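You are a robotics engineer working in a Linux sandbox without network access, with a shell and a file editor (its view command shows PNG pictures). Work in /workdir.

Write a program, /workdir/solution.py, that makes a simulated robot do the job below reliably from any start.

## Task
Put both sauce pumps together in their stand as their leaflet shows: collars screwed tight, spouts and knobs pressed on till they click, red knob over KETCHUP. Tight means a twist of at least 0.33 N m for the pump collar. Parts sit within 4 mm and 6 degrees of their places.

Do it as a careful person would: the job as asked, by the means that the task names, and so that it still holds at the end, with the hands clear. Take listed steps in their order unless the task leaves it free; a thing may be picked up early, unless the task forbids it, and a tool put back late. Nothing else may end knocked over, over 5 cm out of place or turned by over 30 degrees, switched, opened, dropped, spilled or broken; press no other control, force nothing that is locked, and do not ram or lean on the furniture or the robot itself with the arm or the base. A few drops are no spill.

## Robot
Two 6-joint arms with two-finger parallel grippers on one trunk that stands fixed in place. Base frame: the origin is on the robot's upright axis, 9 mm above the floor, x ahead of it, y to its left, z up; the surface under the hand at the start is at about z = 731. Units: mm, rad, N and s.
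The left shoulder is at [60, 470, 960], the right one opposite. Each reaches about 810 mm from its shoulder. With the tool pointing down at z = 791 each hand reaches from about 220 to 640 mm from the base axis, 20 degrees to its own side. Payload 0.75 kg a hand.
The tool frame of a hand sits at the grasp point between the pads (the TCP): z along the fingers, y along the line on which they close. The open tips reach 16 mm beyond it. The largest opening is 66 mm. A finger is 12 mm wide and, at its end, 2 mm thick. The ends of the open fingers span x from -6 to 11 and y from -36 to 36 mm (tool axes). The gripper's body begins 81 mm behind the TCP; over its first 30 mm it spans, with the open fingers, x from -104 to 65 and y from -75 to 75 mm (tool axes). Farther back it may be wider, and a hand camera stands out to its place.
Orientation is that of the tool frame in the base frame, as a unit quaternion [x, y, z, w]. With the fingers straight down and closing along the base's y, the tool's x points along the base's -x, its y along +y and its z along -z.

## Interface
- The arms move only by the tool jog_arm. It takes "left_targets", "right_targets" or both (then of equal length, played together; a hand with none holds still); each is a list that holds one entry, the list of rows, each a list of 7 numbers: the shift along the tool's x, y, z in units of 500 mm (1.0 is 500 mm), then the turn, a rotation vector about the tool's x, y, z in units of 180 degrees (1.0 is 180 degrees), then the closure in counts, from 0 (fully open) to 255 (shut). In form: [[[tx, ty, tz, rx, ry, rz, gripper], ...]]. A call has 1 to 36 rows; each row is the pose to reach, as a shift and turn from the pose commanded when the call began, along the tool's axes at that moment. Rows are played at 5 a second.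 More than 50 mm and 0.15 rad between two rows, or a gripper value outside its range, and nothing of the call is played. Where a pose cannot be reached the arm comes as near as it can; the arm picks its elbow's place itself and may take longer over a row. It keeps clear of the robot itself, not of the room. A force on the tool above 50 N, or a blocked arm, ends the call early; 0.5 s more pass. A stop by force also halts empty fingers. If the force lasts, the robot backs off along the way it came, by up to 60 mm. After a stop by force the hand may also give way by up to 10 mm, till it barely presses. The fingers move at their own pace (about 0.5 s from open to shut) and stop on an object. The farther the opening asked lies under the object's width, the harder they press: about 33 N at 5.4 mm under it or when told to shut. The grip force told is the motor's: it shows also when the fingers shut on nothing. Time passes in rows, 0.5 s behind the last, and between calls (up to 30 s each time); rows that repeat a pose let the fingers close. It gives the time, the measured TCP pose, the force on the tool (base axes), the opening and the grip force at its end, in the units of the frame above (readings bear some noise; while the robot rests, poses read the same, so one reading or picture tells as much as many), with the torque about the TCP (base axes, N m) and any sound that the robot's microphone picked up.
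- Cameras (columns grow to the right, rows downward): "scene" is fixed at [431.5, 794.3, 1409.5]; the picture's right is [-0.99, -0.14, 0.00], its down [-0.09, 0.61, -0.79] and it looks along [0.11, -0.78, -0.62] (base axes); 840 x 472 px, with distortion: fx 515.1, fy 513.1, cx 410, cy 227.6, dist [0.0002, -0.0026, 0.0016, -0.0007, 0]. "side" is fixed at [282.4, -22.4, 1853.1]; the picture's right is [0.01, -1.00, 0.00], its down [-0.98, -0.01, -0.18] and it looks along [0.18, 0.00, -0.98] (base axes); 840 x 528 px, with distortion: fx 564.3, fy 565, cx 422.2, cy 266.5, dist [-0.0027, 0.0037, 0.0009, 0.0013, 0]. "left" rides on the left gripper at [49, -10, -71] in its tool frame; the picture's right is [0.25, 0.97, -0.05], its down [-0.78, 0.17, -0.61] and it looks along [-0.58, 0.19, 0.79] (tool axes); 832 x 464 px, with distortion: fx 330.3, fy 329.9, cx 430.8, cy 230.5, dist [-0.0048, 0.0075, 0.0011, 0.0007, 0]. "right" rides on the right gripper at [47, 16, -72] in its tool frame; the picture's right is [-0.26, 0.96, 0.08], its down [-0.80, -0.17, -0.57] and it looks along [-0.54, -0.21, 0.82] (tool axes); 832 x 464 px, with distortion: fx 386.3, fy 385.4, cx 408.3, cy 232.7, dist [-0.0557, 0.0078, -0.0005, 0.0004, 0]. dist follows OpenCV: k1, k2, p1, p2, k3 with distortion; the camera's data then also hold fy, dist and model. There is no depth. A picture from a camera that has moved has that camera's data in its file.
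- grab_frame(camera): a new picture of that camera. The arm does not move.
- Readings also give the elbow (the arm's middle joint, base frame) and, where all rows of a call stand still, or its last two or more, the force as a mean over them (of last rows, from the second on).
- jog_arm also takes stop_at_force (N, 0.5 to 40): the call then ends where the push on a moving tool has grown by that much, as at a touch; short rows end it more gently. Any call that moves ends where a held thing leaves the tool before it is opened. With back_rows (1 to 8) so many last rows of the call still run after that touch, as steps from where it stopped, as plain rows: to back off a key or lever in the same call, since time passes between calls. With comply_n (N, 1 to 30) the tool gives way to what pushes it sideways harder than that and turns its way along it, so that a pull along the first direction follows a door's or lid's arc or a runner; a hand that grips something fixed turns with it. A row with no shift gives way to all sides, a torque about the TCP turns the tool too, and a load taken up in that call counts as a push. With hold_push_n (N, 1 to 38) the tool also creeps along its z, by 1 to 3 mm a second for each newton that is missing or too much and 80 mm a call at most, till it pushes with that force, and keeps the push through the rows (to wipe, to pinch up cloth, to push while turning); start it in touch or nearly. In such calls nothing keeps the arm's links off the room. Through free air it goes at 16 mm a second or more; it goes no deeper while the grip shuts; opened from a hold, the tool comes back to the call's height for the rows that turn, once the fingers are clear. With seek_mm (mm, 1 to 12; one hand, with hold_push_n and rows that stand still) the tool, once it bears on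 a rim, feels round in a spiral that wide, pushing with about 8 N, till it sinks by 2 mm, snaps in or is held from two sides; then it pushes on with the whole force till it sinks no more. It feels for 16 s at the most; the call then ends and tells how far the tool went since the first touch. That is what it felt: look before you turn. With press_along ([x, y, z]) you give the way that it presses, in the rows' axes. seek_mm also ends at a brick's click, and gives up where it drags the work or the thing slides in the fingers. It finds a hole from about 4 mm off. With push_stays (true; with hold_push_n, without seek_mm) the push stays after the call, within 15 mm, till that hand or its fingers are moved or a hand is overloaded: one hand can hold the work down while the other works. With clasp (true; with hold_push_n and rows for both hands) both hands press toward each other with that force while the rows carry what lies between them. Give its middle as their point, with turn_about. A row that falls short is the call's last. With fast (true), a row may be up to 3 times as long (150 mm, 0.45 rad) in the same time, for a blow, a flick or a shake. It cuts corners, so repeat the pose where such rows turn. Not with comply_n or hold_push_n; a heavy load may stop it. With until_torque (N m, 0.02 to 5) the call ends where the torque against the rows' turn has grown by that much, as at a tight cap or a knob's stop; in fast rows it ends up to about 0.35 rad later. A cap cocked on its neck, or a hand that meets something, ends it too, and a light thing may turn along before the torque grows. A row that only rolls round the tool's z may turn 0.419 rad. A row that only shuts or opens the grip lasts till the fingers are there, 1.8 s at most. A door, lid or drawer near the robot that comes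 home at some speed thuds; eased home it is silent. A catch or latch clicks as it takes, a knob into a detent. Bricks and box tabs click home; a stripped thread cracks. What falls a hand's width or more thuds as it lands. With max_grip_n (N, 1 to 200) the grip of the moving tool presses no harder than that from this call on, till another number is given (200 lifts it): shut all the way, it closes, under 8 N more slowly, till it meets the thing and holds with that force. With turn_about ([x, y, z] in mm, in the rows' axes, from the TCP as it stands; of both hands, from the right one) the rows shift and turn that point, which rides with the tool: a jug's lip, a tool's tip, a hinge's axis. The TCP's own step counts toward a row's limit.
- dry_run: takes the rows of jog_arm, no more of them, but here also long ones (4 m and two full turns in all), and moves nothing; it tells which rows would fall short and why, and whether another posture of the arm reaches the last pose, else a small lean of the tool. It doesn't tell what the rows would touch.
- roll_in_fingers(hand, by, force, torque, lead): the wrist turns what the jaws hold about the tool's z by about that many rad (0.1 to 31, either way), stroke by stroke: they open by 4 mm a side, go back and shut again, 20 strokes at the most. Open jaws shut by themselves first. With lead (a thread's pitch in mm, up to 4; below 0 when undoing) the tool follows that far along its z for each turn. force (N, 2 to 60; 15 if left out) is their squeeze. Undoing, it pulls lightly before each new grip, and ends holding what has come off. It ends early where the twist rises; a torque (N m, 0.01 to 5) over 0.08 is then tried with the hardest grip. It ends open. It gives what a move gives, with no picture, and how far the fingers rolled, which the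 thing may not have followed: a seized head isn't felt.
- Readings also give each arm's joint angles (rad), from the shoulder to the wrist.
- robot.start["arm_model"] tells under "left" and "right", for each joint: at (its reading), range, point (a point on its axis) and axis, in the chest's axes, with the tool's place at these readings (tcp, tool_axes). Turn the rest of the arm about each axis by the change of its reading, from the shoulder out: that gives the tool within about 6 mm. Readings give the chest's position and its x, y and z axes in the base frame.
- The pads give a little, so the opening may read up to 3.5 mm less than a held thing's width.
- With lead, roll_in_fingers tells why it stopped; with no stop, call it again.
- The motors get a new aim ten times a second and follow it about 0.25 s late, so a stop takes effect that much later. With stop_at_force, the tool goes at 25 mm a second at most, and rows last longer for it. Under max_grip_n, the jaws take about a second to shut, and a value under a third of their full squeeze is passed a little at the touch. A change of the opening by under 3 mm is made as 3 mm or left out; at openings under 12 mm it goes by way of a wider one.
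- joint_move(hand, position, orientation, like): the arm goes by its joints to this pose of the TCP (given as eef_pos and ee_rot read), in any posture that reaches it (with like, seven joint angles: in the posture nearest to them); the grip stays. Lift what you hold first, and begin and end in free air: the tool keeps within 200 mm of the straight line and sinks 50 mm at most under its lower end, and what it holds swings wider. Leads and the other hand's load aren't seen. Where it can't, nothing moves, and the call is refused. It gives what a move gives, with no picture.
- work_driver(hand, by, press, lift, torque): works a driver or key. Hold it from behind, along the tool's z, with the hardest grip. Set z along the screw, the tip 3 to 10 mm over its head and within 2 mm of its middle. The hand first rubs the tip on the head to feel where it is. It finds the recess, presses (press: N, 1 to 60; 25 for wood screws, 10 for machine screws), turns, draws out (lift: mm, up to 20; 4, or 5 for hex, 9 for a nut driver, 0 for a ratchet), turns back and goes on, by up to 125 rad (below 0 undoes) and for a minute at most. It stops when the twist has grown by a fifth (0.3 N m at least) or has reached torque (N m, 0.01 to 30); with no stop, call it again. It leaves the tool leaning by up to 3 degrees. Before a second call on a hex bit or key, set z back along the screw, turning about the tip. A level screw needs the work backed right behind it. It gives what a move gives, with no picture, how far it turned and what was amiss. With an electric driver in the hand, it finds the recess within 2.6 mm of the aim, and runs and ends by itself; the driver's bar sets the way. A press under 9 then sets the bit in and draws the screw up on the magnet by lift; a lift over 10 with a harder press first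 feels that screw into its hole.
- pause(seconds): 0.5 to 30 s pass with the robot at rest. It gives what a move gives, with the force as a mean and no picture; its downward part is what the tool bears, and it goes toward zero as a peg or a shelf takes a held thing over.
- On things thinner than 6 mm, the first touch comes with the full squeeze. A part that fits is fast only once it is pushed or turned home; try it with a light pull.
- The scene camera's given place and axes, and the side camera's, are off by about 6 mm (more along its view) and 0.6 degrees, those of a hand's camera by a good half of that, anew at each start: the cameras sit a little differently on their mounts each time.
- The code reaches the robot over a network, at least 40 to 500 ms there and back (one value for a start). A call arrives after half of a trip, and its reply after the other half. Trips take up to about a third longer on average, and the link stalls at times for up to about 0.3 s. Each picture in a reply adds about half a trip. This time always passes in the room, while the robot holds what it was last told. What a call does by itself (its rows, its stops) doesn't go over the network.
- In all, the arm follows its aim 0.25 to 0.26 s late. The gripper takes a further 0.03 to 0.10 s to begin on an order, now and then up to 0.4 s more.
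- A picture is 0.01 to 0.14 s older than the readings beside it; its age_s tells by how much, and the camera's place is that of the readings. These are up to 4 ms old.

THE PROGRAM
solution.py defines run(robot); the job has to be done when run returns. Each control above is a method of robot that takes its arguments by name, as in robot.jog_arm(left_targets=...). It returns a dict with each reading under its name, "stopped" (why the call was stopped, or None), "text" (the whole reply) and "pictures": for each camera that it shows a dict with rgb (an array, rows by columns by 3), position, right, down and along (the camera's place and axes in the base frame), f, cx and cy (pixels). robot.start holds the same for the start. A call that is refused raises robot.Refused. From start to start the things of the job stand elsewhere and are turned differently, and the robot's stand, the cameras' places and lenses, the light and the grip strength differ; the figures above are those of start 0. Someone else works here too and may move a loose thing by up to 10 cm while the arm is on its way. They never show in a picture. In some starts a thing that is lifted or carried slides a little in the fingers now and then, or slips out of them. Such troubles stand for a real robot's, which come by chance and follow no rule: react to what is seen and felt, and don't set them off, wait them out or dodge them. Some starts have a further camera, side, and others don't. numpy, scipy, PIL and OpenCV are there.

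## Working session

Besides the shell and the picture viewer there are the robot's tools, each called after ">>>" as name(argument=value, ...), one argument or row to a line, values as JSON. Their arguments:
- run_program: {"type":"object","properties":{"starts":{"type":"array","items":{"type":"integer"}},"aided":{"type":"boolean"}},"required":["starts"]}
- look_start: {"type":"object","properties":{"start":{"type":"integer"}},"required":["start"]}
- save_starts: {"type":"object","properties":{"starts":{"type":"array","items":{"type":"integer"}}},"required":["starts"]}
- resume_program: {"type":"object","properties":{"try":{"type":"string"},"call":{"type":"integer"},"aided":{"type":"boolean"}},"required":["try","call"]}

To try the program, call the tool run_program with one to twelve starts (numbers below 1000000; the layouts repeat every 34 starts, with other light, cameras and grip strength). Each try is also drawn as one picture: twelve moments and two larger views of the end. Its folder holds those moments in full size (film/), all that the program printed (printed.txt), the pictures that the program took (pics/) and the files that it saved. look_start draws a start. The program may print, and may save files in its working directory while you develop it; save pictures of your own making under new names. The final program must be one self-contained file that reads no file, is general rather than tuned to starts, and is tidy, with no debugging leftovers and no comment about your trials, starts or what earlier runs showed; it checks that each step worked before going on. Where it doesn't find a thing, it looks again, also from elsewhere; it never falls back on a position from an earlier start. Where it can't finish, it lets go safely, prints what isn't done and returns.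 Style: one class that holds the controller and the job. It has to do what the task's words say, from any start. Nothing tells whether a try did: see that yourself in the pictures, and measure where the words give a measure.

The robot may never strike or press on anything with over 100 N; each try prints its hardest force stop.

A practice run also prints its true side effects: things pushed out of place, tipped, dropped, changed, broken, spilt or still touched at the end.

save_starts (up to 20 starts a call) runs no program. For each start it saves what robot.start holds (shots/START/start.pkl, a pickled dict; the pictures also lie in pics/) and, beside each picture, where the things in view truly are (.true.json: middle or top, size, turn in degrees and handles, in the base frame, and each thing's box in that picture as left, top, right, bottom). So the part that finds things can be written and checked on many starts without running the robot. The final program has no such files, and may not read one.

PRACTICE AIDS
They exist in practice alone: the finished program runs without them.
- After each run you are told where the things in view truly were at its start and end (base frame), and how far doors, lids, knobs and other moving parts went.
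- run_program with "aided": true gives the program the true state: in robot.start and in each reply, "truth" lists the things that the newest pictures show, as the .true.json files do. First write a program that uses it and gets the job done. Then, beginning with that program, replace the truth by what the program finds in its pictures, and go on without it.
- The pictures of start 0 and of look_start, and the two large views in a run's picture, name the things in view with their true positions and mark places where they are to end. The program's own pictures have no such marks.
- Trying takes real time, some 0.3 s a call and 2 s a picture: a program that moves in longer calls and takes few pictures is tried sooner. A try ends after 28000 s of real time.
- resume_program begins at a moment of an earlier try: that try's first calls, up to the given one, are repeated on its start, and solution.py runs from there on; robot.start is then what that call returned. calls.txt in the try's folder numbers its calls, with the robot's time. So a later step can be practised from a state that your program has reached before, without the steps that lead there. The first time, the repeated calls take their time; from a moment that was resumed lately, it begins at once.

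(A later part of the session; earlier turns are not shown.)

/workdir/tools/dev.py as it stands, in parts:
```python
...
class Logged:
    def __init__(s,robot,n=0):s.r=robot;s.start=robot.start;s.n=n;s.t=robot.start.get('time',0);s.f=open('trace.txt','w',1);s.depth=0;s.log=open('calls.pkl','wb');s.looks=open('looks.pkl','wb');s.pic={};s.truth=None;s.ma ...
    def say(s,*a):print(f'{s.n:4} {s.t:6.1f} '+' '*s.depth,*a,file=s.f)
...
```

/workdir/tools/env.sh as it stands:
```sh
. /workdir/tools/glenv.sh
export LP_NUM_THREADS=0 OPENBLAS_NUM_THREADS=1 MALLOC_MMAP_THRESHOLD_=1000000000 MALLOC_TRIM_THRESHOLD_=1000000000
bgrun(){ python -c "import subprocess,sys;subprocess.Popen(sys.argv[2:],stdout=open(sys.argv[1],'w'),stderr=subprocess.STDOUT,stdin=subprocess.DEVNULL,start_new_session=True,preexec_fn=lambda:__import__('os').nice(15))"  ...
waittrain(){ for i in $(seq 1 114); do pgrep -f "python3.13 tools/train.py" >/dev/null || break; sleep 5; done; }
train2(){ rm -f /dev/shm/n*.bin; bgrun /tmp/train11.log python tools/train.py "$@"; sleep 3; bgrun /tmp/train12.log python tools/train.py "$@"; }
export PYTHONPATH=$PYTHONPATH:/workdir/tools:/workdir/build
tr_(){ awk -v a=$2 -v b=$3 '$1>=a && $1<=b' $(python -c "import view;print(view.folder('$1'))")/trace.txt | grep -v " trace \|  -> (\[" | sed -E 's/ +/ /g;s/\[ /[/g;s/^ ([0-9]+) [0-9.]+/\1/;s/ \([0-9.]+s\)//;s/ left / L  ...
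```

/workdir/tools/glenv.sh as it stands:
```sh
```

```bash
cd /workdir && cat code/f_move.py code/g_plan.py
```

```text
    # ----------------------------------------------------------------------------------------------- moving

    def note_pose(self, arm, reading, q):
        arm.reading, arm.q = reading, joints(arm.shoulder, reading, q)[0] if abs(q[4]) > .05 else q

    def listen(self, reply):
        self.clicks += any(sound in reply.get("text", "").partition("heard")[2] for sound in ("click", "snap"))
        return reply

    def note(self, reply):
        for arm in self.arms:
            at, quaternion, angles, arm.width, arm.force, arm.moment = (np.array(reply[f"{arm.hand}_{name}"]) for name in (
                "eef_pos", "ee_rot", "joint angles", "gripper_width", "contact_force", "moment"))
            self.note_pose(arm, pose(Rotation.from_quat(quaternion).as_matrix(), at),
                           np.delete(angles, 2) * np.where([1, 0, 0, 1, 0, 1], -SIDE[arm.hand], 1))
        self.listen(reply)

    def play(self, arm, aims):
        """Sets the fingers, then commands the tool through poses."""
        rows, arm.last_opening = [arm.aim] * (1 + 2 * (arm.opening != arm.last_opening)), arm.opening
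        for aim in aims:
            last, step = rows[-1], gap(rows[-1], aim)
            count = int(max(norm(step[:3]) / .14, norm(step[3:]) / 47)) + 1
            rows += [nudged(last, step * (k + 1) / count) for k in range(count)]
        while len(rows) > 1:
            steps = gap(np.eye(4), inverse(arm.aim) @ np.array(rows[1:37]))
            steps = steps[np.cumsum(norm(steps[:, :3]) > 2.9) == 0]
            targets = np.c_[steps[:, 3:] / 500, steps[:, :3] / np.pi, [round(255 - 255 * arm.opening / WIDE_OPEN)] * len(steps)]
            reply = self.robot.jog_arm(**{f"{arm.hand}_targets": [targets.tolist()]}, max_grip_n=arm.squeeze)
            self.note(reply)
            rows = rows[len(steps):]
            arm.aim = rows[0]
            if reply["stopped"]:
                for each in self.arms:
                    each.aim, each.in_step = each.reading, False
                raise RuntimeError(f"the {arm.hand} arm was {reply['stopped']}")

    def drive(self, arm, path, push=None):
        """Takes the joints along a path, making up for sag and friction; in touch, with a push (N) at the tips."""
        if not arm.in_step:
            self.get_in_step(arm)
        path = np.array(path) - self.offsets[arm.slot]
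        (sag, play), steps, ways = sag_and_play(path), np.diff(np.r_[arm.q[None], path], axis=0), [np.zeros(6)]
        moving = np.abs(steps).sum(0) > LEAST_MOVE
        for step in steps:
            ways.append(np.clip(ways[-1] + 2 * step / LEAST_MOVE, -1, 1) * moving)
        aims = path - sag + ways[1:] * play + arm.trim
        if push is not None:
            aims += [np.r_[np.cross(apply(links(arm.shoulder, q)[3], TIPS), push), push] @ joint_twists(arm.shoulder, q)
                     / STIFFNESS for q in path]
        self.play(arm, links(arm.shoulder, np.r_[aims, aims[-1:]])[3])
        if push is None and abs(arm.q[4]) > .15:
            free = span(links(arm.shoulder, path[-1])[3], arm.reading, 100) < 4
            arm.trim = np.clip(.85 * arm.trim + .3 * (path[-1] - arm.q) * moving * free, -.25 * DEG, .25 * DEG)

    def reach(self, arm, T, near=None):
        return joints(arm.shoulder, T @ inverse(arm.tool.T), self.angles(arm) if near is None else near)

    def trace(self, arm, tools):
        """The joint angles that take the tool on through a row of poses."""
        path = [self.angles(arm)]
        for T in tools:
            path.append(self.reach(arm, T, path[-1])[0].clip(JOINT_LOW - .06, JOINT_HIGH + .06))
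        if span(links(arm.shoulder, path[-1])[3] @ arm.tool.T, tools[-1]) > 1 + span(tools[0], tools[-1]) / 8:
            raise RuntimeError(f"the {arm.hand} arm does not reach that far")
        return path[1:]

    def glide(self, arm, T, pace=10, push=None):
        """Moves the tool in a straight line, by about so many mm a row; gives the step that is then missing."""
        here = self.pose_of(arm.tool)
        self.drive(arm, self.trace(arm, nudged(here, np.outer(eased(span(here, T) / pace), gap(here, T)))), push)
        return gap(self.pose_of(arm.tool), T)

    def close_in(self, arm, T, within=1., pace=10):
        """Glides and corrects until the tool is within so many mm of the pose; tells whether the way was free."""
        for _ in range(4):
            missing = self.glide(arm, T, pace)
            if norm(missing[3:]) > 7 or norm(missing * [60, 60, 60, 1, 1, .5]) < within:
                break
        return norm(missing[3:]) < 3.5

    def wiggle(self, arm, T):
        """Presses lightly toward a pose while the tool circles, so that a part slips off a rim and into its hole."""
        angles = np.arange(18) * .8
        circle = np.c_[np.cos(angles), np.sin(angles), 0 * angles] * np.interp(angles, [0, 10, angles[-1]], [1, 3, 0])[:, None]
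        self.drive(arm, self.trace(arm, shifted(T, circle)), -Z)

    def open_to(self, arm, opening):
        arm.opening = min(opening, WIDE_OPEN)
        self.play(arm, [])

    def room(self, tools, balls, obstacles, far):
        """For each solid and each tool pose, how far it stays from balls that ride with the tool, up to far."""
        groups = np.pad(balls, ((0, -len(balls) % 16), (0, 0)), "edge").reshape(-1, 16, 4).astype("f")
        centres, found = groups[..., :3].mean(1), [np.full(len(tools), far, "f")]
        reach = (norm(groups[..., :3] - centres[:, None]) + groups[..., 3]).max(1) + far
        for shape, W, size in obstacles:
            M = (inverse(W) @ tools / size).astype("f")
            coarse = apply(M, centres).astype("f")
            for body in SOLIDS[shape]:
                i, j = np.nonzero(distance_to(body, coarse) * size < reach)
                if len(i):
                    points = groups[j, :, :3] @ M[i, :3, :3].swapaxes(1, 2) + M[i, None, :3, 3]
                    found.append(found[0].copy())
                    np.minimum.at(found[-1], i, (distance_to(body, points) * size - groups[j, :, 3]).min(1))
        return np.array(found)

    def obstacles(self, but=None):
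        return [("platform", np.eye(4), 1), ("ground", self.pose_of(self.mat), self.scale)] + [
            (frame.shape, self.pose_of(frame), self.scale) for frame in self.frames
            if frame.shape in SOLIDS and frame.known and frame is not but and not (frame.parent and frame.parent.arm)]

    def load(self, arm):
        """Balls round a hand and what it holds, in the tool's frame."""
        balls = hand_balls(max(arm.width, arm.opening))
        if arm.held:
            balls = np.r_[balls, np.insert(apply(scaled(arm.held.T, self.scale), arm.held.kind.cloud), 3, 3, axis=1)]
        return balls

    def apart(self, arm, path, others):
        """For each posture of an arm, how far it stays from the other arm in any of its postures."""
        found = []
        for one, postures in ((arm, path), (arm.other, others)):
            balls = [(0, 0, -5, 40), (0, 40, -70, 55), (0, -40, -70, 55), (40, 0, -90, 42), (-70, 0, -120, 50),
                     (0, 0, -135, 50), (0, 0, -200, 55)]
            if one.held:
                balls.append((*apply(one.held.T, one.held.kind.shape.middle), one.held.kind.shape.radius))
            balls, (_, fore, _, tool) = np.array(balls), links(one.shoulder, np.array(postures))
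            found += [np.concatenate([apply(tool, balls[:, :3]), apply(fore, np.outer([60, 150, 230], X))], 1),
                      np.r_[balls[:, 3], 55, 55, 55]]
        own, radii, theirs, their_radii = found
        return (norm(own[:, :, None, None] - theirs) - radii[:, None, None] - their_radii).min((1, 2, 3))

    def routes(self, arm, start, goal):
        """Ways from one posture to another, the plainest first."""
        def raised(q, height):
            tool = links(arm.shoulder, q)[3][:3, 3]
            return q - np.eye(6)[1] * max(height - tool[2], 0) / max(norm(tool - arm.shoulder), 300)

        heights = links(arm.shoulder, np.array([start, goal]))[3][:, 2, 3]
        for height in heights.min() + np.array([0, 30, 60, 100, 140, 190, 250, 320]):
            yield [start, raised(start, height), raised((start + goal) / 2, height), raised(goal, height), goal]
        for number in range(60):
            via = [raised(q, height + self.random.uniform(20, 200)) + self.random.normal(0, number / 300, 6)
                   for q, height in zip((start, goal), heights)]
            between = arm.parked + self.random.random() * ((via[0] + via[1]) / 2 - arm.parked)
            yield np.clip([start, via[0], between, via[1], goal], JOINT_LOW + [0, 0, .35, 0, 0, 0], JOINT_HIGH)

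    def travel(self, arm, goal):
        """Takes an arm to a posture on a way that keeps clear of everything; the other arm makes room."""
        start, balls, obstacles, best = self.angles(arm), self.load(arm), self.obstacles(), (-np.inf,)
        if norm(goal - start) < .01:
            return
        for stops in self.routes(arm, start, goal):
            path = joint_line(stops, .018)
            tools = links(arm.shoulder, path)[3]
            room, way = self.room(tools, balls, obstacles, 30).min(0), np.r_[0, np.cumsum(span(tools[1:], tools[:-1], 100))]
            need = np.minimum(min(room[0], 8) - 2 + .2 * way, min(room[-1], 8) - 2 + .2 * (way[-1] - way)).clip(None, 28)
            best = max(best, ((room - need).min(), path, tools, room), key=lambda found: found[0])
            if best[0] >= 0:
                break
        _, path, tools, room = best
        if room.min() < min(room[0], room[-1], 5) - 2:
            raise RuntimeError(f"the {arm.hand} arm finds no free way")
        gaps = self.apart(arm, path, [self.angles(arm.other)])
        if gaps.min() < min(gaps[0] - 3, 15) and goal is not arm.parked:
            self.park(arm.other)
        steps = np.maximum(span(tools[1:], tools[:-1], 335), 200 * np.abs(np.diff(path, axis=0)).max(1))
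        way = np.cumsum(steps) - steps / 2
        pace = np.minimum(5 * np.sqrt(np.minimum(way, steps.sum() - way)), 5 + 1.3 * np.minimum(room[1:], room[:-1]).clip(0))
        rows = np.r_[0, np.cumsum(steps / pace)]
        marks = np.linspace(0, rows[-1], int(rows[-1]) + 2)[1:]
        self.drive(arm, np.transpose([np.interp(marks, rows, angles) for angles in path.T]))

    def get_in_step(self, arm):
        """An absolute move to where the arm is, after which its commanded pose is known exactly."""
        aim = links(arm.shoulder, arm.q - sag_and_play(arm.q)[0])[3]
        like = np.insert(arm.q * np.where([1, 0, 0, 1, 0, 1], -SIDE[arm.hand], 1), 2, 0)
        self.note(self.robot.joint_move(hand=arm.hand, position=aim[:3, 3].tolist(), like=like.tolist(),
                                        orientation=Rotation.from_matrix(aim[:3, :3]).as_quat().tolist()))
        arm.aim, arm.in_step = aim, True

    def park(self, arm):
        self.travel(arm, arm.parked)

    def make_room(self, arm, postures):
        if self.apart(arm, postures, [self.angles(arm.other)]).min() < 15:
            self.park(arm.other)

    def watch(self, arm, point, others=(), rise=30, nearest=170):
        """Puts a hand where its camera sees a point from about so many degrees above, clear of the other's postures."""
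        radial, others = np.arctan2(*(point - arm.shoulder)[1::-1]), [*others, self.angles(arm.other)]
        aside, above, distance = (grid.ravel() for grid in np.meshgrid(
            np.arange(-60, 61, 15), np.arange(15, 76, 10), nearest + np.array([0, 40, 90, 160])))
        R = tool_axes(radial + aside * DEG, (52 - above) * DEG)
        eyes = point - R @ arm.mount[:3, 2] * distance[:, None]
        postures, margin = self.reach(arm, pose(R, eyes - R @ arm.mount[:3, 3]), np.zeros(6))
        cost = np.abs(aside) / 40 + np.abs(above - rise) / 15 + distance / 60 + 99 * (margin < .03)
        arm.opening, tools = WIDE_OPEN, links(arm.shoulder, postures)[3]
        cost += 99 * (self.room(tools, self.load(arm), self.obstacles(), 30).min(0) < 28)
        cost += (99 if len(others) > 1 else 2) * (self.apart(arm, postures, others) < 18)
        ring = point + 14 * np.array([X, Y, -X, -Y, 0 * Z])
        bodies = [(MESHES[shape], scaled(W, size)) for shape, W, size in self.obstacles() if shape in MESHES]
        bodies += [(MESHES["finger"], self.pose_of(finger)) for finger in arm.other.fingers]
        for k in np.argsort(cost)[:30]:
            to_camera = inverse(tools[k] @ arm.mount)
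            points = apply(to_camera, ring)
            cost[k] += (cast([(shape, to_camera @ W) for shape, W in bodies], points / points[:, 2:])[0]
                        < points[:, 2] - 30).sum() + self.random.random() / 2 - 9
        if cost.min() > 50:
            return False
        self.travel(arm, postures[cost.argmin()])
        return True

    # --------------------------------------------------------------------------------------------- planning

    def grips_of(self, holds):
        return stretched(holds.tips, self.scale) @ pose(at=-TIPS)

    def crowding(self, tools, openings, obstacles, lenient=False):
        """The cost of being near to things, at tool poses and on the way there."""
        cost = np.zeros(len(tools))
        for back, opening in itertools.product((0, 14, 34), np.unique(openings)):
            i = np.flatnonzero((openings == opening) & np.isfinite(cost))
            room = self.room(backed(tools[i], back), hand_balls(opening * self.scale), obstacles, 12)
            cost[i] = np.maximum(cost[i], np.where(room < .5 - 2 * lenient, np.inf,
                                                   8 * np.exp(-room.clip(-2) / 2.5) - .06).sum(0))
        return cost

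    def strain(self, arm, tools, lift, lenient=False):
        """The cost of tool poses to an arm that must also lift them and draw them back."""
        cost, i = np.full(len(tools), np.inf), np.flatnonzero(tools[:, 2, 2] < .1)
        i = i[norm(tools[i, :3, 3] - HAND * tools[i, :3, 2] - arm.shoulder) < norm(UPPER_ARM) + FOREARM]
        q, margin = joints(arm.shoulder, tools[i])
        moved, margins = joints(arm.shoulder, np.array([shifted(tools[i], lift * Z), backed(tools[i], 45)]), q)
        margin, bend = np.minimum(margin, margins.min(0)), (np.r_[q[None], moved][..., 4] * np.sign(q[:, 4])).min(0)
        cost[i] = np.where(margin < -.03 * lenient, np.inf, 1.5 * np.exp(-margin.clip(-1) / .06) + 6 * np.exp(-bend.clip(0) / .14)
                           + .15 * (q[:, 3] ** 2 + q[:, 5] ** 2) + 2 * (1 + tools[i, 2, 2]) ** 2)
        return cost

    def holds(self, arm, part, places, grips, openings, lift, lenient=False):
        """For each place of a part and each grip, the least cost of holding it so, and the tool's pose."""
        tools = places[:, None, None] @ stretched(part.kind.likes, self.scale) @ grips[:, None]
        shape, tools = tools.shape[:3], tools.reshape(-1, 4, 4)
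        cost = self.strain(arm, tools, lift, lenient)
        i = np.flatnonzero(np.isfinite(cost))
        cost[i] += self.crowding(tools[i], np.broadcast_to(openings[:, None], shape).ravel()[i], self.obstacles(part),
                                 lenient)
        best = cost.reshape(shape).argmin(2) + np.arange(0, len(cost), shape[2]).reshape(shape[:2])
        return cost[best], tools[best]

    def spots(self, part):
        """Poses in which a part can be laid down for a new grip or the other hand: in the open, a spout also in a holder."""
        kind, mat, obstacles = part.kind, self.pose_of(self.mat), self.obstacles(part)

        def room(poses, balls, *ignored):
            things = [thing for thing in obstacles if thing[0] not in ("ground", *ignored)]
            return self.room(mat @ stretched(poses, self.scale), np.insert(balls, 3, 0, axis=1), things, rim + 70).min(0)

        points = np.array(list(itertools.product(range(-290, 100, 15), range(-400, 401, 20), [0.])))
        points[:, 2], rim = self.ground(points), min(kind.shape.radius, 65) + 12
        points = points[np.ptp(self.ground(points[:, None] + rim * np.array([X, Y, -X, -Y, 0 * Z])), axis=1) == 0]
        openness = room(pose(at=points), np.outer([10, 60], Z))
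        points = points[np.unique([(norm(apply(mat, points)[:, :2] - wish) - 5 * openness).argmin()
                                   for wish in ((340, 0), (380, 260), (380, -260))])]
        poses = np.array([pose(about(Z, azimuth * DEG), point) @ rest for point in points
                          for rest in kind.rests[:2 if kind.turns == ROUND or kind.name == "spout" else 1]
                          for azimuth in range(0, 360 // kind.turns if abs(rest[2, 2]) > .99 else 360, 30)])
        poses = poses[(np.ptp(self.ground(apply(poses, kind.cloud)), axis=1) == 0) & (room(poses, kind.cloud) > 15)]
        if kind.name == "spout":
            upright = np.array([pose(about(Z, azimuth * DEG), (x, y, 0)) for x, y, *_ in HOLDERS[3::5]
                                for azimuth in range(0, 360, 30)])
            poses = np.r_[poses, upright[room(upright, kind.cloud, "mat") > 10]]
        return mat @ stretched(poses, self.scale)

    def plan(self, part, goal, patience):
        """The cost, the arm and the grip for taking a part, and the spot where it has to be laid down first, if any."""
        kind, grips, openings = part.kind, self.grips_of(part.kind.holds), part.kind.holds.openings
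        own = kind.holds.costs + self.crowding(grips, openings, [(kind.name, np.eye(4), self.scale)]) / 2

        def costs(places, lift, wanted):
            found = np.full((len(places), 2, len(grips)), np.inf)
            for number, arm in enumerate(self.arms):
                i = np.flatnonzero(np.isfinite(np.broadcast_to(wanted, (2, len(grips)))[number]))
                if len(i) and len(places):
                    found[:, number, i] = self.holds(arm, part, places, grips[i], openings[i], lift)[0]
            return found

        start = costs(self.pose_of(part)[None], 35, own)[0] + own
        end = costs(goal[None], kind.mouth - kind.drop + 14, own)[0]
        totals, spots = (start + end)[None], []
        if not totals.min() < start.min() + (end + own).min() + patience and np.isfinite(start.min() + end.min()):
            spots = self.spots(part)
            for wanted in (np.minimum(start, end), own):
                between, onward = costs(spots, 30, wanted), end
                for _ in range(3):
                    via = between + (between + own + onward).min((1, 2), keepdims=True) + patience
                    onward = np.minimum(end, via.min(0, initial=np.inf))
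                totals = start + np.r_[end[None], via]
                if totals.min() < 30 + patience:
                    break
        spot, number, grip = np.unravel_index(totals.argmin(), totals.shape)
        return Record(cost=totals.min(), arm=self.arms[number], grip=grip, spot=spots[spot - 1] if spot else None)
```

```bash
cd /workdir && cat code/d_parts.py; cat tools/mock.py tools/tfind.py
```

```text
# ------------------------------------------------------------------------------------------------ the parts

TABLE_Z, ROUND, PITCH = -8.2, 24, 2.8


def solid(z0, z1, outer=0, inner=-9999, at=(0, 0), half=(0, 0)):
    """What lies between two heights and between two distances from a rectangle."""
    return Record(at=np.array([*at, (z0 + z1) / 2], "f"), half=np.array([*half, (z1 - z0) / 2], "f"),
                  inner=inner, outer=outer)


def distance_to(body, points):
    def corner(a, b):
        return np.hypot(np.maximum(a, 0), np.maximum(b, 0)) + np.minimum(np.maximum(a, b), 0)

    x, y, z = (np.abs(points[..., k] - body.at[k]) - body.half[k] for k in range(3))
    radius = corner(x, y)
    return corner(np.maximum(radius - body.outer, body.inner - radius), z)


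SOLIDS = {
    "stand": [solid(0, 84.2, half=(59.4, 111.8)), solid(0, 11.5, 0, -2.9, (TRAY_X, 0), (31.6, 107)),
              solid(0, 8.1, at=(-32.6, 0), half=(92, 111.8))],
    "mat": [solid(0, height, outer, at=(x, y)) for x, y, outer, _, height in HOLDERS],
    "ground": [solid(-99, -1.5, at=(-19.9, 0), half=(159.9, 410.2)), solid(-999, TABLE_Z - 1.5, half=(999, 999))],
    "leaflets": [solid(0, 315, at=(95, 0), half=(105, 480))],
    "platform": [solid(0, 838, half=(205, 720))],
    "pan": [solid(0, 14, 5, 2.1, half=(21.5, 95)), solid(0, 3, 4, half=(21.5, 95))],
    "grate": [solid(0, 16, half=(21.5, 94.5))],
    "jar": [solid(0, 92, 7, 4.4, half=(43, 38)), solid(0, 3, 6, half=(43, 38))],
    "lid": [solid(0, 8.1, half=(52, 47)), solid(8, 24.6, 18.9, at=(NECK_X, 0)), solid(8, 22.5, 10.4, at=(SOCKET_X, 0))],
    "barrel": [solid(0, 85, 13.7), solid(85, 95, 17.5, 12)],
    "ball": [solid(0, 16, 7.5)],
    "spring": [solid(0, 50, 10)],
    "plunger": [solid(0, 13, 10.3), solid(13, 73, 5.9)],
    "collar": [solid(0, 26.5, 24.4)],
    "knob": [solid(0, 15, 13.9), solid(15, 30, 21)],
    "spout": [solid(14.3, 33, 8.5), solid(0, 52, 4.65), solid(47.6, 57, 4.65, at=(-30, 0), half=(26, 0)),
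              solid(33.7, 50, 4.65, at=(-62, 0))],
}


def grips(point, width, azimuths=(0,), tilts=range(-170, 181, 10), banks=(0,), beyond=8, lowest=-99, cost=0, play=9):
    """Grips that pinch a part at a point, with the tips so far beyond it but not under a lowest height.

    Each is (pose of the tips in the part, width, opening on the way there, cost); the angles are in degrees.
    """
    found = []
    for azimuth, tilt, bank in itertools.product(azimuths, tilts, banks):
        T = pose(tool_axes(azimuth * DEG, tilt * DEG, bank * DEG), point) @ pose(at=beyond * Z)
        rise = max(lowest - T[2, 3] + 5 * abs(T[2, 0]), 0)
        for extra, more in ((play, 0), (.6 * play, .8))[:1 + (play > 6)]:
            found.append((shifted(T, rise * Z), width, min(width + 2 * extra, WIDE_OPEN), cost + more))
    return found


def part_kind(name, host, seat, mouth, drop, turns, ups, holds, pushes=()):
    """What is known of a kind of part.

    It belongs at a seat in its host. On the way down it first meets the assembly at the height of its mouth
    above that seat, and it is let go at the height of its drop. It looks the same so many times in a turn about
    z, and it can rest with any of the ups pointing up. It is carried with one of the holds; a push fit is then
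    pressed home with one of the pushes.
    """
    shape, random = MESHES[name], np.random.default_rng(0)
    likes = pose(about(Z, np.arange(turns) * 2 * np.pi / turns))
    flips = {"ball": np.arange(0, 71, 10), "spring": np.array([0, 180])}.get(name, np.zeros(1))
    likes = (likes[:, None] @ swung(np.eye(4), about(Y, -flips * DEG), shape.middle)).reshape(-1, 4, 4)
    rests = [pose(R, -(R @ shape.middle) * [1, 1, 0] - (shape.V @ R[2]).min() * Z)
             for R in (aligning(np.array(up, float), Z) for up in ups)]
    corners = shape.V[shape.F]
    area = norm(np.cross(corners[:, 1] - corners[:, 0], corners[:, 2] - corners[:, 0]))
    share = area / np.bincount(shape.labels, area)[shape.labels] ** .7
    face = np.searchsorted(np.cumsum(share), (np.arange(96) + .5) / 96 * share.sum())
    dots = (corners[face] * random.dirichlet([1, 1, 1], 96)[..., None]).sum(1)
    cloud = (corners[:, None] * random.dirichlet([.4] * 3, (len(corners), 24))[..., None]).sum(2).reshape(-1, 3)
    cloud = cloud[np.unique((cloud / (3 + shape.radius / 6)).round(), True, axis=0)[1]]
    holds, pushes = (Record(**dict(zip(("tips", "widths", "openings", "costs"), map(np.array, zip(*rows))))) if rows else None
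                     for rows in (holds, pushes))
    return Record(name=name, host=host, seat=np.array(seat, float), mouth=mouth, drop=drop, turns=turns, likes=likes,
                  proud={"plunger": 30, "collar": 15, "knob": 9, "spout": 10}.get(name, 2.6),
                  bays=(0,) if name in ("pan", "grate") else (1, -1), rests=np.array(rests), shape=shape,
                  labels=np.unique(shape.labels), dots=dots, faces=face, cloud=cloud, holds=holds, pushes=pushes)


LEANS, AROUND = range(-70, 71, 5), range(0, 360, 15)
KINDS = {kind.name: kind for kind in (
    part_kind("pan", "stand", (TRAY_X, 0, 8.2), 3.3, 0, 2, [Z, -Z],
              sum((grips((-25.1, y, 10), 2.8, (90, 270), LEANS, lowest=5.5, cost=abs(y) / 15, play=5)
                   for y in (-40, -20, 0, 20, 40)), grips((0, 98.6, 10), 2.8, (0, 180), LEANS, lowest=5.5, cost=6, play=5))),
    part_kind("grate", "pan", (0, 0, 3.3), 10.7, 5, 2, [Z, -Z],
              sum((grips((0, y, 13), 43, (90, 270), LEANS, lowest=8, cost=abs(y) / 10, play=5) for y in (-40, -20, 0, 20, 40)), [])),
    part_kind("jar", "stand", (0, BAY_Y, 8.2), 76, 0, 2, [Z, X, Y],
              grips((48.8, 0, 87), 2.4, (90, 270), LEANS, lowest=80.5, play=6)
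              + grips((0, 43.8, 87), 2.4, (0, 180), LEANS, lowest=80.5, play=6)),
    part_kind("lid", "jar", (0, 0, 86.3), 6, 0, 1, [Z],
              grips((NECK_X, 0, 19), 37.4, AROUND, range(-40, 61, 10), beyond=7, lowest=10.5)),
    part_kind("barrel", "lid", (NECK_X, 0, -60.4), 85, 7, ROUND, [Z, (1, 0, .046), -Z],
              grips((0, 0, 90), 35, beyond=9, lowest=81)),
    part_kind("ball", "barrel", (0, 0, 6.7), 91, 91, ROUND, [Z],
              grips((0, 0, 8), 16, tilts=(0,), beyond=5.5)),
    part_kind("spring", "barrel", (0, 0, 8.3), 86.7, 60, ROUND, [Z, X],
              grips((0, 0, 41), 20, beyond=7.5)),
    part_kind("plunger", "barrel", (0, 0, 58.4), 36.6, 0, ROUND, [Z, (1, 0, -.075)],
              grips((0, 0, 58), 11.8, beyond=9) + grips((0, 0, 50), 11.8, beyond=5.5, cost=1),
              grips((0, 0, 63), 11.8, beyond=9)),
    part_kind("collar", "lid", (NECK_X, 0, 12.3), 59, 8, ROUND, [Z, X, -Z],
              grips((0, 0, 15), 48.6, beyond=8)),
    part_kind("knob", "plunger", (0, 0, 60), 13, 2, ROUND, [Z, X, -Z, (.9, 0, .43)],
              grips((0, 0, 21), 42, beyond=8),
              grips((3, 0, 0), 0, tilts=range(10, 61, 10), beyond=0, lowest=31, play=0)),
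    part_kind("spout", "lid", (SOCKET_X, 0, 8.2), 14.3, 2, 1, [(.08, 1, 0), (.08, -1, 0), Z],
              sum((grips((x, 0, 52.3), 9.3, banks=(90, -90), beyond=3.8, cost=5, play=7) for x in (-20, -40)),
                  grips((0, 0, 26), 17, AROUND, range(-90, 91, 10), beyond=6.5)),
              sum((grips((4, 0, 0), 9.3, (azimuth,), range(10, 81, 10), beyond=0, lowest=34.5, cost=abs(azimuth) / 3, play=6)
                   for azimuth in range(-20, 21, 5)), [])),
)}
STAND = part_kind("stand", "mat", (0, 0, 0), 0, 0, 1, [Z], ())


def nearest_like(kind, W, like, scale=1):
    """Of the poses in which a part looks as at W, the one that is turned most like another."""
    if kind.name == "ball":
        return shifted(like, apply(W - like, kind.shape.middle * scale))
    poses = W @ stretched(kind.likes, scale)
    W = poses[(poses[:, :3, :3] * like[:3, :3]).sum((1, 2)).argmax()]
    return W @ pose(about(Z, heading(inverse(W) @ like))) if kind.turns == ROUND else W


def backed(T, by):
    """A tool pose drawn back, half along the fingers and half upward."""
    return shifted(T, unit(Z - T[..., :3, 2]) * by)


"""python tools/mock.py RUN [P_TROUBLE]: runs the flow without physics or pictures, to catch errors; trace in /tmp/mock_startN"""
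import dev,view,sys,random
from dev import *
d=view.folder(sys.argv[1]);p=float((sys.argv[2:]+[0])[0]);w='/tmp/mock_start'+d.split('_start')[1];os.makedirs(w,exist_ok=True);os.chdir(w);OPT['keep']=[];OPT['patience']=9999;random.seed(1)
class Fake:
    Refused=type('Refused',(Exception,),{});start={};t=0
    def reply(s,**more):
        r=dict(text='',stopped=None,time=s.t)
        for a in c.arms:
            q=s.q[a.hand];T=links(a.shoulder,q)[3];h=a.hand
            r.update({h+'_eef_pos':T[:3,3],h+'_ee_rot':Rotation.from_matrix(T[:3,:3]).as_quat(),h+'_joint angles':np.insert(q*np.where([1,0,0,1,0,1],-SIDE[h],1),2,0),h+'_gripper_width':a.opening or (a.grasp if random.random()>p/4 else 0),h+'_contact_force':np.zeros(3),h+'_moment':np.array([0,0,.7*any(getattr(x,'turned',0)>17 and not x.home for x in c.parts)])})
        return {**r,**more}
    def jog_arm(s,**k):
        n=len(next(v for x,v in k.items() if 'targets' in x)[0]);assert 0<n<37;s.t+=n*.2+.7;return s.reply(stopped='blocked' if random.random()<p/4 else None,text='heard: snap'*s.hard)
    def joint_move(s,**k):return s.reply()
    def pause(s,**k):return s.reply()
F=Fake();F.hard=False
class Mock(Dev):
    def pictures(c,*n):F.t+=.7*len(n);return {x:0 for x in n}
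    def take_in(c,pictures):
        for x in c.parts:x.fit=None if random.random()>p/3 else 0.
        for x in c.parts:
            if x.kind.name=='collar' and x.bay:x.T=pose(at=x.kind.seat+max(8-x.turned/2.2,0)*Z)
        return 1
    def fit(c,*a):return np.zeros((len(c.frames),2))
    def find(c,part,views):
        if part.kind.name in('ball','spring') and part.bay:return 0
        c.hang(part,c.mat,np.zeros(6))
        if not part.known:part.T=first[part.number]
        part.known=True;part.fit=.8;return .8
    def drive(c,arm,path,push=None):
        F.q[arm.hand]=np.array(path[-1])-c.offsets[arm.slot];F.hard=bool(push is not None and push[2]<-20);return super().drive(arm,path,push)
R=Logged(F);c=load(sorted(glob.glob(d+'/state_*put_in.pkl'))[0],R,Mock);F.q={a.hand:a.q for a in c.arms};first={x.number:x.T for x in c.parts}
c.run();print('calls',R.n,'time',round(F.t))
"""python tools/tfind.py RUN.. [v=kind] [n=repeats]: repeats the survey's search with the built net"""
import dev,view,sys
from dev import *
def fresh(run):
    c=load(sorted(glob.glob(view.folder(run)+'/state_*put_in.pkl'))[0])
    for v in c.views:
        C=c.pose_of(v.camera);q=round(np.arctan2(C[2,0],-C[2,1])/(90*DEG));l=np.rot90(segment(c.net,np.rot90(v.rgb,q)),-q);v.labels=np.pad(np.where(l==L.mustard,L.ketchup,l)[3:-3,3:-3],3,constant_values=BEYOND)
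    return c
if __name__=='__main__':
  o=dict(a.split('=') for a in sys.argv[1:] if '=' in a)
  for run in [a for a in sys.argv[1:] if '=' not in a]:
    c=fresh(run)
    for rep in range(int(o.get('n',1))):
        t=time.process_time()
        for p in c.parts[1:]:p.known=False
        for p in c.parts[1:]:
            if p.kind.name==o.get('v'):
                for T in c.guesses(p.kind,c.views):print('  guess',pdesc(T))
            c.find(p,c.views)
        print(run,f'{time.process_time()-t:.0f}s mean {np.mean([p.fit for p in c.parts[1:]]):.2f}',*[f"{p.kind.name[:3]}:{p.fit:.2f}{apply(p.T,p.kind.shape.middle).astype(int).tolist()}t{np.degrees(np.arccos(p.T[2,2].clip(-1,1))):.0f}".replace(' ','') for p in c.parts[1:] if p.fit<float(o.get('lim',.58)) or p.kind.name==o.get('v')],flush=True)
```

```bash
cd /workdir && . tools/env.sh && sed -i 's/s.mark=n;s.began=time.time()/s.mark=n;s.began=time.time();s.fits={}/' tools/dev.py && cp dev.json /tmp/dev.keep && echo '{}' > dev.json && for r in 018_4 018_20; do timeout 280 python tools/mock.py $r .03 2>&1 | sort | uniq -c | tail -25 & done; wait; cp /tmp/dev.keep dev.json
```

```text
      1 Both pumps are put together.
      2 Trouble: the barrel has slid in the grip
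      1 Trouble: the jar has slid in the grip
      1 Trouble: the left arm was blocked
      1 Trouble: the lid is not in the grip
      1 Trouble: the plunger is not in the grip
      2 Trouble: the right arm was blocked
      1 calls 462 time 1268
      1 Both pumps are put together.
      1 Trouble: the left arm was blocked
      1 Trouble: the plunger has slid in the grip
      1 Trouble: the spring has slid in the grip
      1 calls 419 time 1182
```

```bash
cd /workdir && . tools/env.sh && df -h /workdir | tail -1 && du -sh data runs && echo '{"minutes":42,"patience":190,"skip":["pan","grate","ball"],"bay":{"4":-1,"20":1,"3":1,"7":1}}' > dev.json && cat solution.py && SMALL=1 bgrun /tmp/syn.log python tools/synth.py 21 10
```

```text
/dev/vda        252G   16G   66G  20% /
11G	data
2.2G	runs
import sys
sys.path[:0] = ['/workdir/tools']


def run(robot):
    import dev
    dev.run(robot)
```

>>> run_program(
  starts=[4,20,3,7],
  aided=true,
)

```text
start 4: the program ran to its end; ended at 847 s after 395 calls; force stops 0; side effects: none; picture: runs/019_start4/film.png
truly, at the start (base frame, mm): drip pan middle [400.0, 256.0, 755.0], turned 115.0 degrees; drip grate middle [391.0, -350.0, 756.0], turned 78.0 degrees; pump barrel middle [545.0, 125.0, 793.0], turned 13.0 degrees; valve ball middle [535.0, 240.0, 756.0], turned 150.0 degrees; pump spring middle [469.0, 137.0, 772.0], turned 71.0 degrees; pump plunger middle [415.0, 112.0, 783.0], turned -51.0 degrees; sauce jar middle [625.0, 162.0, 792.0], turned -57.0 degrees; pump lid middle [625.0, 287.0, 760.0], turned 94.0 degrees; pump barrel middle [541.0, -208.0, 793.0], turned -113.0 degrees; valve ball middle [561.0, -257.0, 756.0], turned -86.0 degrees; pump spring middle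 [589.0, -316.0, 772.0], turned 111.0 degrees; pump plunger middle [401.0, 53.0, 783.0], turned -151.0 degrees; sauce jar middle [635.0, -250.0, 792.0], turned -108.0 degrees; pump lid middle [619.0, -418.0, 760.0], turned -15.0 degrees; pump collar middle [392.0, -73.0, 761.0], turned 145.0 degrees; pump spout middle [500.0, 325.0, 755.0], turned -145.0 degrees
truly, at the end (base frame, mm): drip pan middle [400.0, 256.0, 755.0], turned 115.0 degrees; drip grate middle [391.0, -350.0, 756.0], turned 78.0 degrees; pump barrel middle [545.0, 125.0, 793.0], turned 13.0 degrees; valve ball middle [535.0, 240.0, 756.0], turned 150.0 degrees; pump spring middle [469.0, 137.0, 772.0], turned 71.0 degrees; pump plunger middle [415.0, 112.0, 783.0], turned -51.0 degrees; sauce jar middle [625.0, 162.0, 792.0], turned -57.0 degrees; pump lid middle [625.0, 287.0, 760.0], turned 94.0 degrees; pump barrel middle [578.0, -96.0, 826.0], turned -131.0 degrees; valve ball middle [561.0, -257.0, 756.0], turned -86.0 degrees; pump spring middle [578.0, -96.0, 812.0], turned 121.0 degrees; pump plunger middle [577.0, -95.0, 870.0], turned 166.0 degrees; sauce jar middle [561.0, -94.0, 799.0], turned -93.0 degrees; pump lid middle [560.0, -94.0, 849.0], turned -93.0 degrees; pump collar middle [392.0, -73.0, 761.0], turned 145.0 degrees; pump spout middle [500.0, 325.0, 755.0], turned -145.0 degrees
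Trouble: the knob has moved
Trouble: the spout has slid in the grip
Trouble: the spout has slid in the grip
Both pumps are put together.
calls 395 time 847 cpu 66 seated 8

start 20: the program ran to its end; ended at 681 s after 409 calls; force stops 0; side effects: none; picture: runs/019_start20/film.png
truly, at the start (base frame, mm): drip pan middle [456.0, 218.0, 755.0], turned 90.0 degrees; drip grate middle [414.0, -325.0, 756.0], turned 80.0 degrees; pump barrel middle [577.0, 87.0, 794.0], turned -135.0 degrees; valve ball middle [471.0, 81.0, 756.0], turned 137.0 degrees; pump spring middle [584.0, 236.0, 772.0], turned -96.0 degrees; pump plunger middle [433.0, 42.0, 784.0], turned 57.0 degrees; sauce jar middle [655.0, 121.0, 793.0], turned 176.0 degrees; pump lid middle [683.0, 238.0, 760.0], turned -86.0 degrees; pump barrel middle [548.0, -250.0, 794.0], turned -137.0 degrees; valve ball middle [599.0, -474.0, 756.0], turned 175.0 degrees; pump spring middle [416.0, -165.0, 772.0], turned -171.0 degrees; pump plunger middle [447.0, -440.0, 784.0], turned -152.0 degrees; sauce jar middle [641.0, -275.0, 793.0], turned 62.0 degrees; pump lid middle [630.0, -392.0, 760.0], turned -103.0 degrees; pump collar middle [521.0, 94.0, 761.0], turned 67.0 degrees; pump spout middle [572.0, 282.0, 776.0], turned -95.0 degrees
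truly, at the end (base frame, mm): drip pan middle [456.0, 218.0, 755.0], turned 90.0 degrees; drip grate middle [414.0, -325.0, 756.0], turned 80.0 degrees; pump barrel middle [600.0, -32.0, 827.0], turned -150.0 degrees; valve ball middle [471.0, 81.0, 756.0], turned 137.0 degrees; pump plunger middle [601.0, -32.0, 872.0], turned 87.0 degrees; sauce jar middle [584.0, -30.0, 801.0], turned 85.0 degrees; pump lid middle [583.0, -30.0, 851.0], turned -95.0 degrees; pump barrel middle [548.0, -250.0, 794.0], turned -137.0 degrees; valve ball middle [599.0, -474.0, 756.0], turned 175.0 degrees; pump spring middle [416.0, -165.0, 772.0], turned -171.0 degrees; pump plunger middle [446.0, -440.0, 784.0], turned -152.0 degrees; sauce jar middle [641.0, -275.0, 793.0], turned 62.0 degrees; pump lid middle [630.0, -392.0, 760.0], turned -103.0 degrees; pump collar middle [601.0, -32.0, 864.0], turned -171.0 degrees; pump spout middle [527.0, -18.0, 876.0], turned -108.0 degrees; red pump knob middle [603.0, -31.0, 909.0], turned -10.0 degrees
Trouble: the lid has moved
Trouble: the lid has moved
Trouble: the spring has slid in the grip
Trouble: the plunger is not in its place
Trouble: the plunger is not in its place
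Both pumps are put together.
calls 409 time 681 cpu 61 seated 8

start 3: the program ran to its end; ended at 555 s after 221 calls; force stops 0; side effects: none; picture: runs/019_start3/film.png
truly, at the start (base frame, mm): drip pan middle [487.0, 221.0, 753.0], turned 92.0 degrees; drip grate middle [499.0, -254.0, 754.0], turned 92.0 degrees; pump barrel middle [606.0, 141.0, 791.0], turned 146.0 degrees; valve ball middle [473.0, 346.0, 754.0], turned 27.0 degrees; pump spring middle [588.0, 275.0, 769.0], turned 140.0 degrees; pump plunger middle [414.0, 30.0, 744.0], turned -94.0 degrees; sauce jar middle [685.0, 145.0, 789.0], turned 180.0 degrees; pump lid middle [690.0, 274.0, 758.0], turned 75.0 degrees; pump barrel middle [617.0, -187.0, 791.0], turned 112.0 degrees; valve ball middle [544.0, -402.0, 754.0], turned 24.0 degrees; pump spring middle [576.0, -317.0, 769.0], turned 90.0 degrees; pump plunger middle [606.0, -268.0, 780.0], turned -9.0 degrees; sauce jar middle [700.0, -201.0, 789.0], turned 85.0 degrees; pump lid middle [710.0, -319.0, 758.0], turned 12.0 degrees; pump collar middle [548.0, 136.0, 758.0], turned -10.0 degrees; pump spout middle [597.0, 342.0, 753.0], turned 164.0 degrees
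truly, at the end (base frame, mm): drip pan middle [487.0, 221.0, 753.0], turned 92.0 degrees; drip grate middle [499.0, -254.0, 754.0], turned 92.0 degrees; pump barrel middle [646.0, 28.0, 822.0], turned -164.0 degrees; valve ball middle [473.0, 346.0, 754.0], turned 27.0 degrees; pump spring middle [761.0, 183.0, 753.0], turned 41.0 degrees; pump plunger middle [414.0, 30.0, 744.0], turned -94.0 degrees; sauce jar middle [628.0, 28.0, 797.0], turned 92.0 degrees; pump lid middle [629.0, 27.0, 846.0], turned -88.0 degrees; pump barrel middle [617.0, -187.0, 791.0], turned 112.0 degrees; valve ball middle [544.0, -402.0, 754.0], turned 24.0 degrees; pump spring middle [576.0, -317.0, 769.0], turned 90.0 degrees; pump plunger middle [606.0, -268.0, 780.0], turned -9.0 degrees; sauce jar middle [700.0, -201.0, 789.0], turned 85.0 degrees; pump lid middle [710.0, -319.0, 758.0], turned 12.0 degrees; pump collar middle [548.0, 136.0, 758.0], turned -10.0 degrees; pump spout middle [597.0, 342.0, 753.0], turned 164.0 degrees
Trouble: the way to the plunger is blocked
Trouble: the way to the plunger is blocked
Trouble: the way to the plunger is blocked
Trouble: the way to the plunger is blocked
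Trouble: the way to the plunger is blocked
Trouble: the way to the plunger is blocked
Trouble: the way to the plunger is blocked
Trouble: the way to the plunger is blocked
Trouble: the way to the plunger is blocked
Trouble: the way to the plunger is blocked
Trouble: the way to the plunger is blocked
Trouble: the way to the plunger is blocked
Trouble: the way to the plunger is blocked
Trouble: the way to the plunger is blocked
Trouble: the way to the plunger is blocked
Trouble: the way to the plunger is blocked
Trouble: the way to the plunger is blocked
Trouble: the way to the plunger is blocked
Trouble: the way to the plunger is blocked
Trouble: the way to the plunger is blocked
Not done: plunger, collar, knob, spout
calls 221 time 555 cpu 45 seated 4

start 7: the program ran to its end; ended at 468 s after 213 calls; force stops 0; side effects: none; picture: runs/019_start7/film.png
truly, at the start (base frame, mm): drip pan middle [442.0, 230.0, 758.0], turned 93.0 degrees; drip grate middle [472.0, -282.0, 759.0], turned -86.0 degrees; pump barrel middle [564.0, 152.0, 796.0], turned -123.0 degrees; valve ball middle [423.0, 360.0, 759.0], turned 55.0 degrees; pump spring middle [580.0, 309.0, 775.0], turned -67.0 degrees; pump plunger middle [560.0, 213.0, 786.0], turned 54.0 degrees; sauce jar middle [652.0, 197.0, 795.0], turned -20.0 degrees; pump lid middle [655.0, 329.0, 763.0], turned 4.0 degrees; pump barrel middle [441.0, -117.0, 796.0], turned 106.0 degrees; valve ball middle [510.0, -401.0, 759.0], turned 100.0 degrees; pump spring middle [663.0, -424.0, 751.0], turned -168.0 degrees; pump plunger middle [586.0, -140.0, 786.0], turned 159.0 degrees; sauce jar middle [664.0, -181.0, 795.0], turned -50.0 degrees; pump lid middle [671.0, -313.0, 763.0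], turned 18.0 degrees; pump collar middle [427.0, -19.0, 764.0], turned -16.0 degrees; pump spout middle [503.0, 363.0, 754.0], turned 59.0 degrees
truly, at the end (base frame, mm): drip pan middle [442.0, 230.0, 758.0], turned 93.0 degrees; drip grate middle [473.0, -282.0, 759.0], turned -86.0 degrees; pump barrel middle [564.0, 152.0, 796.0], turned -123.0 degrees; pump spring middle [581.0, 309.0, 775.0], turned -67.0 degrees; pump plunger middle [561.0, 213.0, 786.0], turned 54.0 degrees; sauce jar middle [650.0, 67.0, 806.0], turned -99.0 degrees; pump lid middle [655.0, 329.0, 763.0], turned 4.0 degrees; pump barrel middle [441.0, -117.0, 796.0], turned 106.0 degrees; valve ball middle [510.0, -401.0, 759.0], turned 100.0 degrees; pump spring middle [663.0, -424.0, 751.0], turned -168.0 degrees; pump plunger middle [587.0, -140.0, 786.0], turned 159.0 degrees; sauce jar middle [326.0, 68.0, 786.0], turned -26.0 degrees; pump lid middle [672.0, -313.0, 763.0], turned 18.0 degrees; pump collar middle [428.0, -19.0, 764.0], turned -16.0 degrees; pump spout middle [503.0, 363.0, 754.0], turned 59.0 degrees; red pump knob middle [511.0, 238.0, 766.0], turned 100.0 degrees
Trouble: the jar is not in its place
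Trouble: the jar has slid in the grip
Trouble: the jar has slid in the grip
Trouble: the jar has slid in the grip
Trouble: the jar has slid in the grip
Trouble: the jar has slid in the grip
Trouble: the jar has slid in the grip
dev limit
calls 213 time 468 cpu 89 seated 0
```

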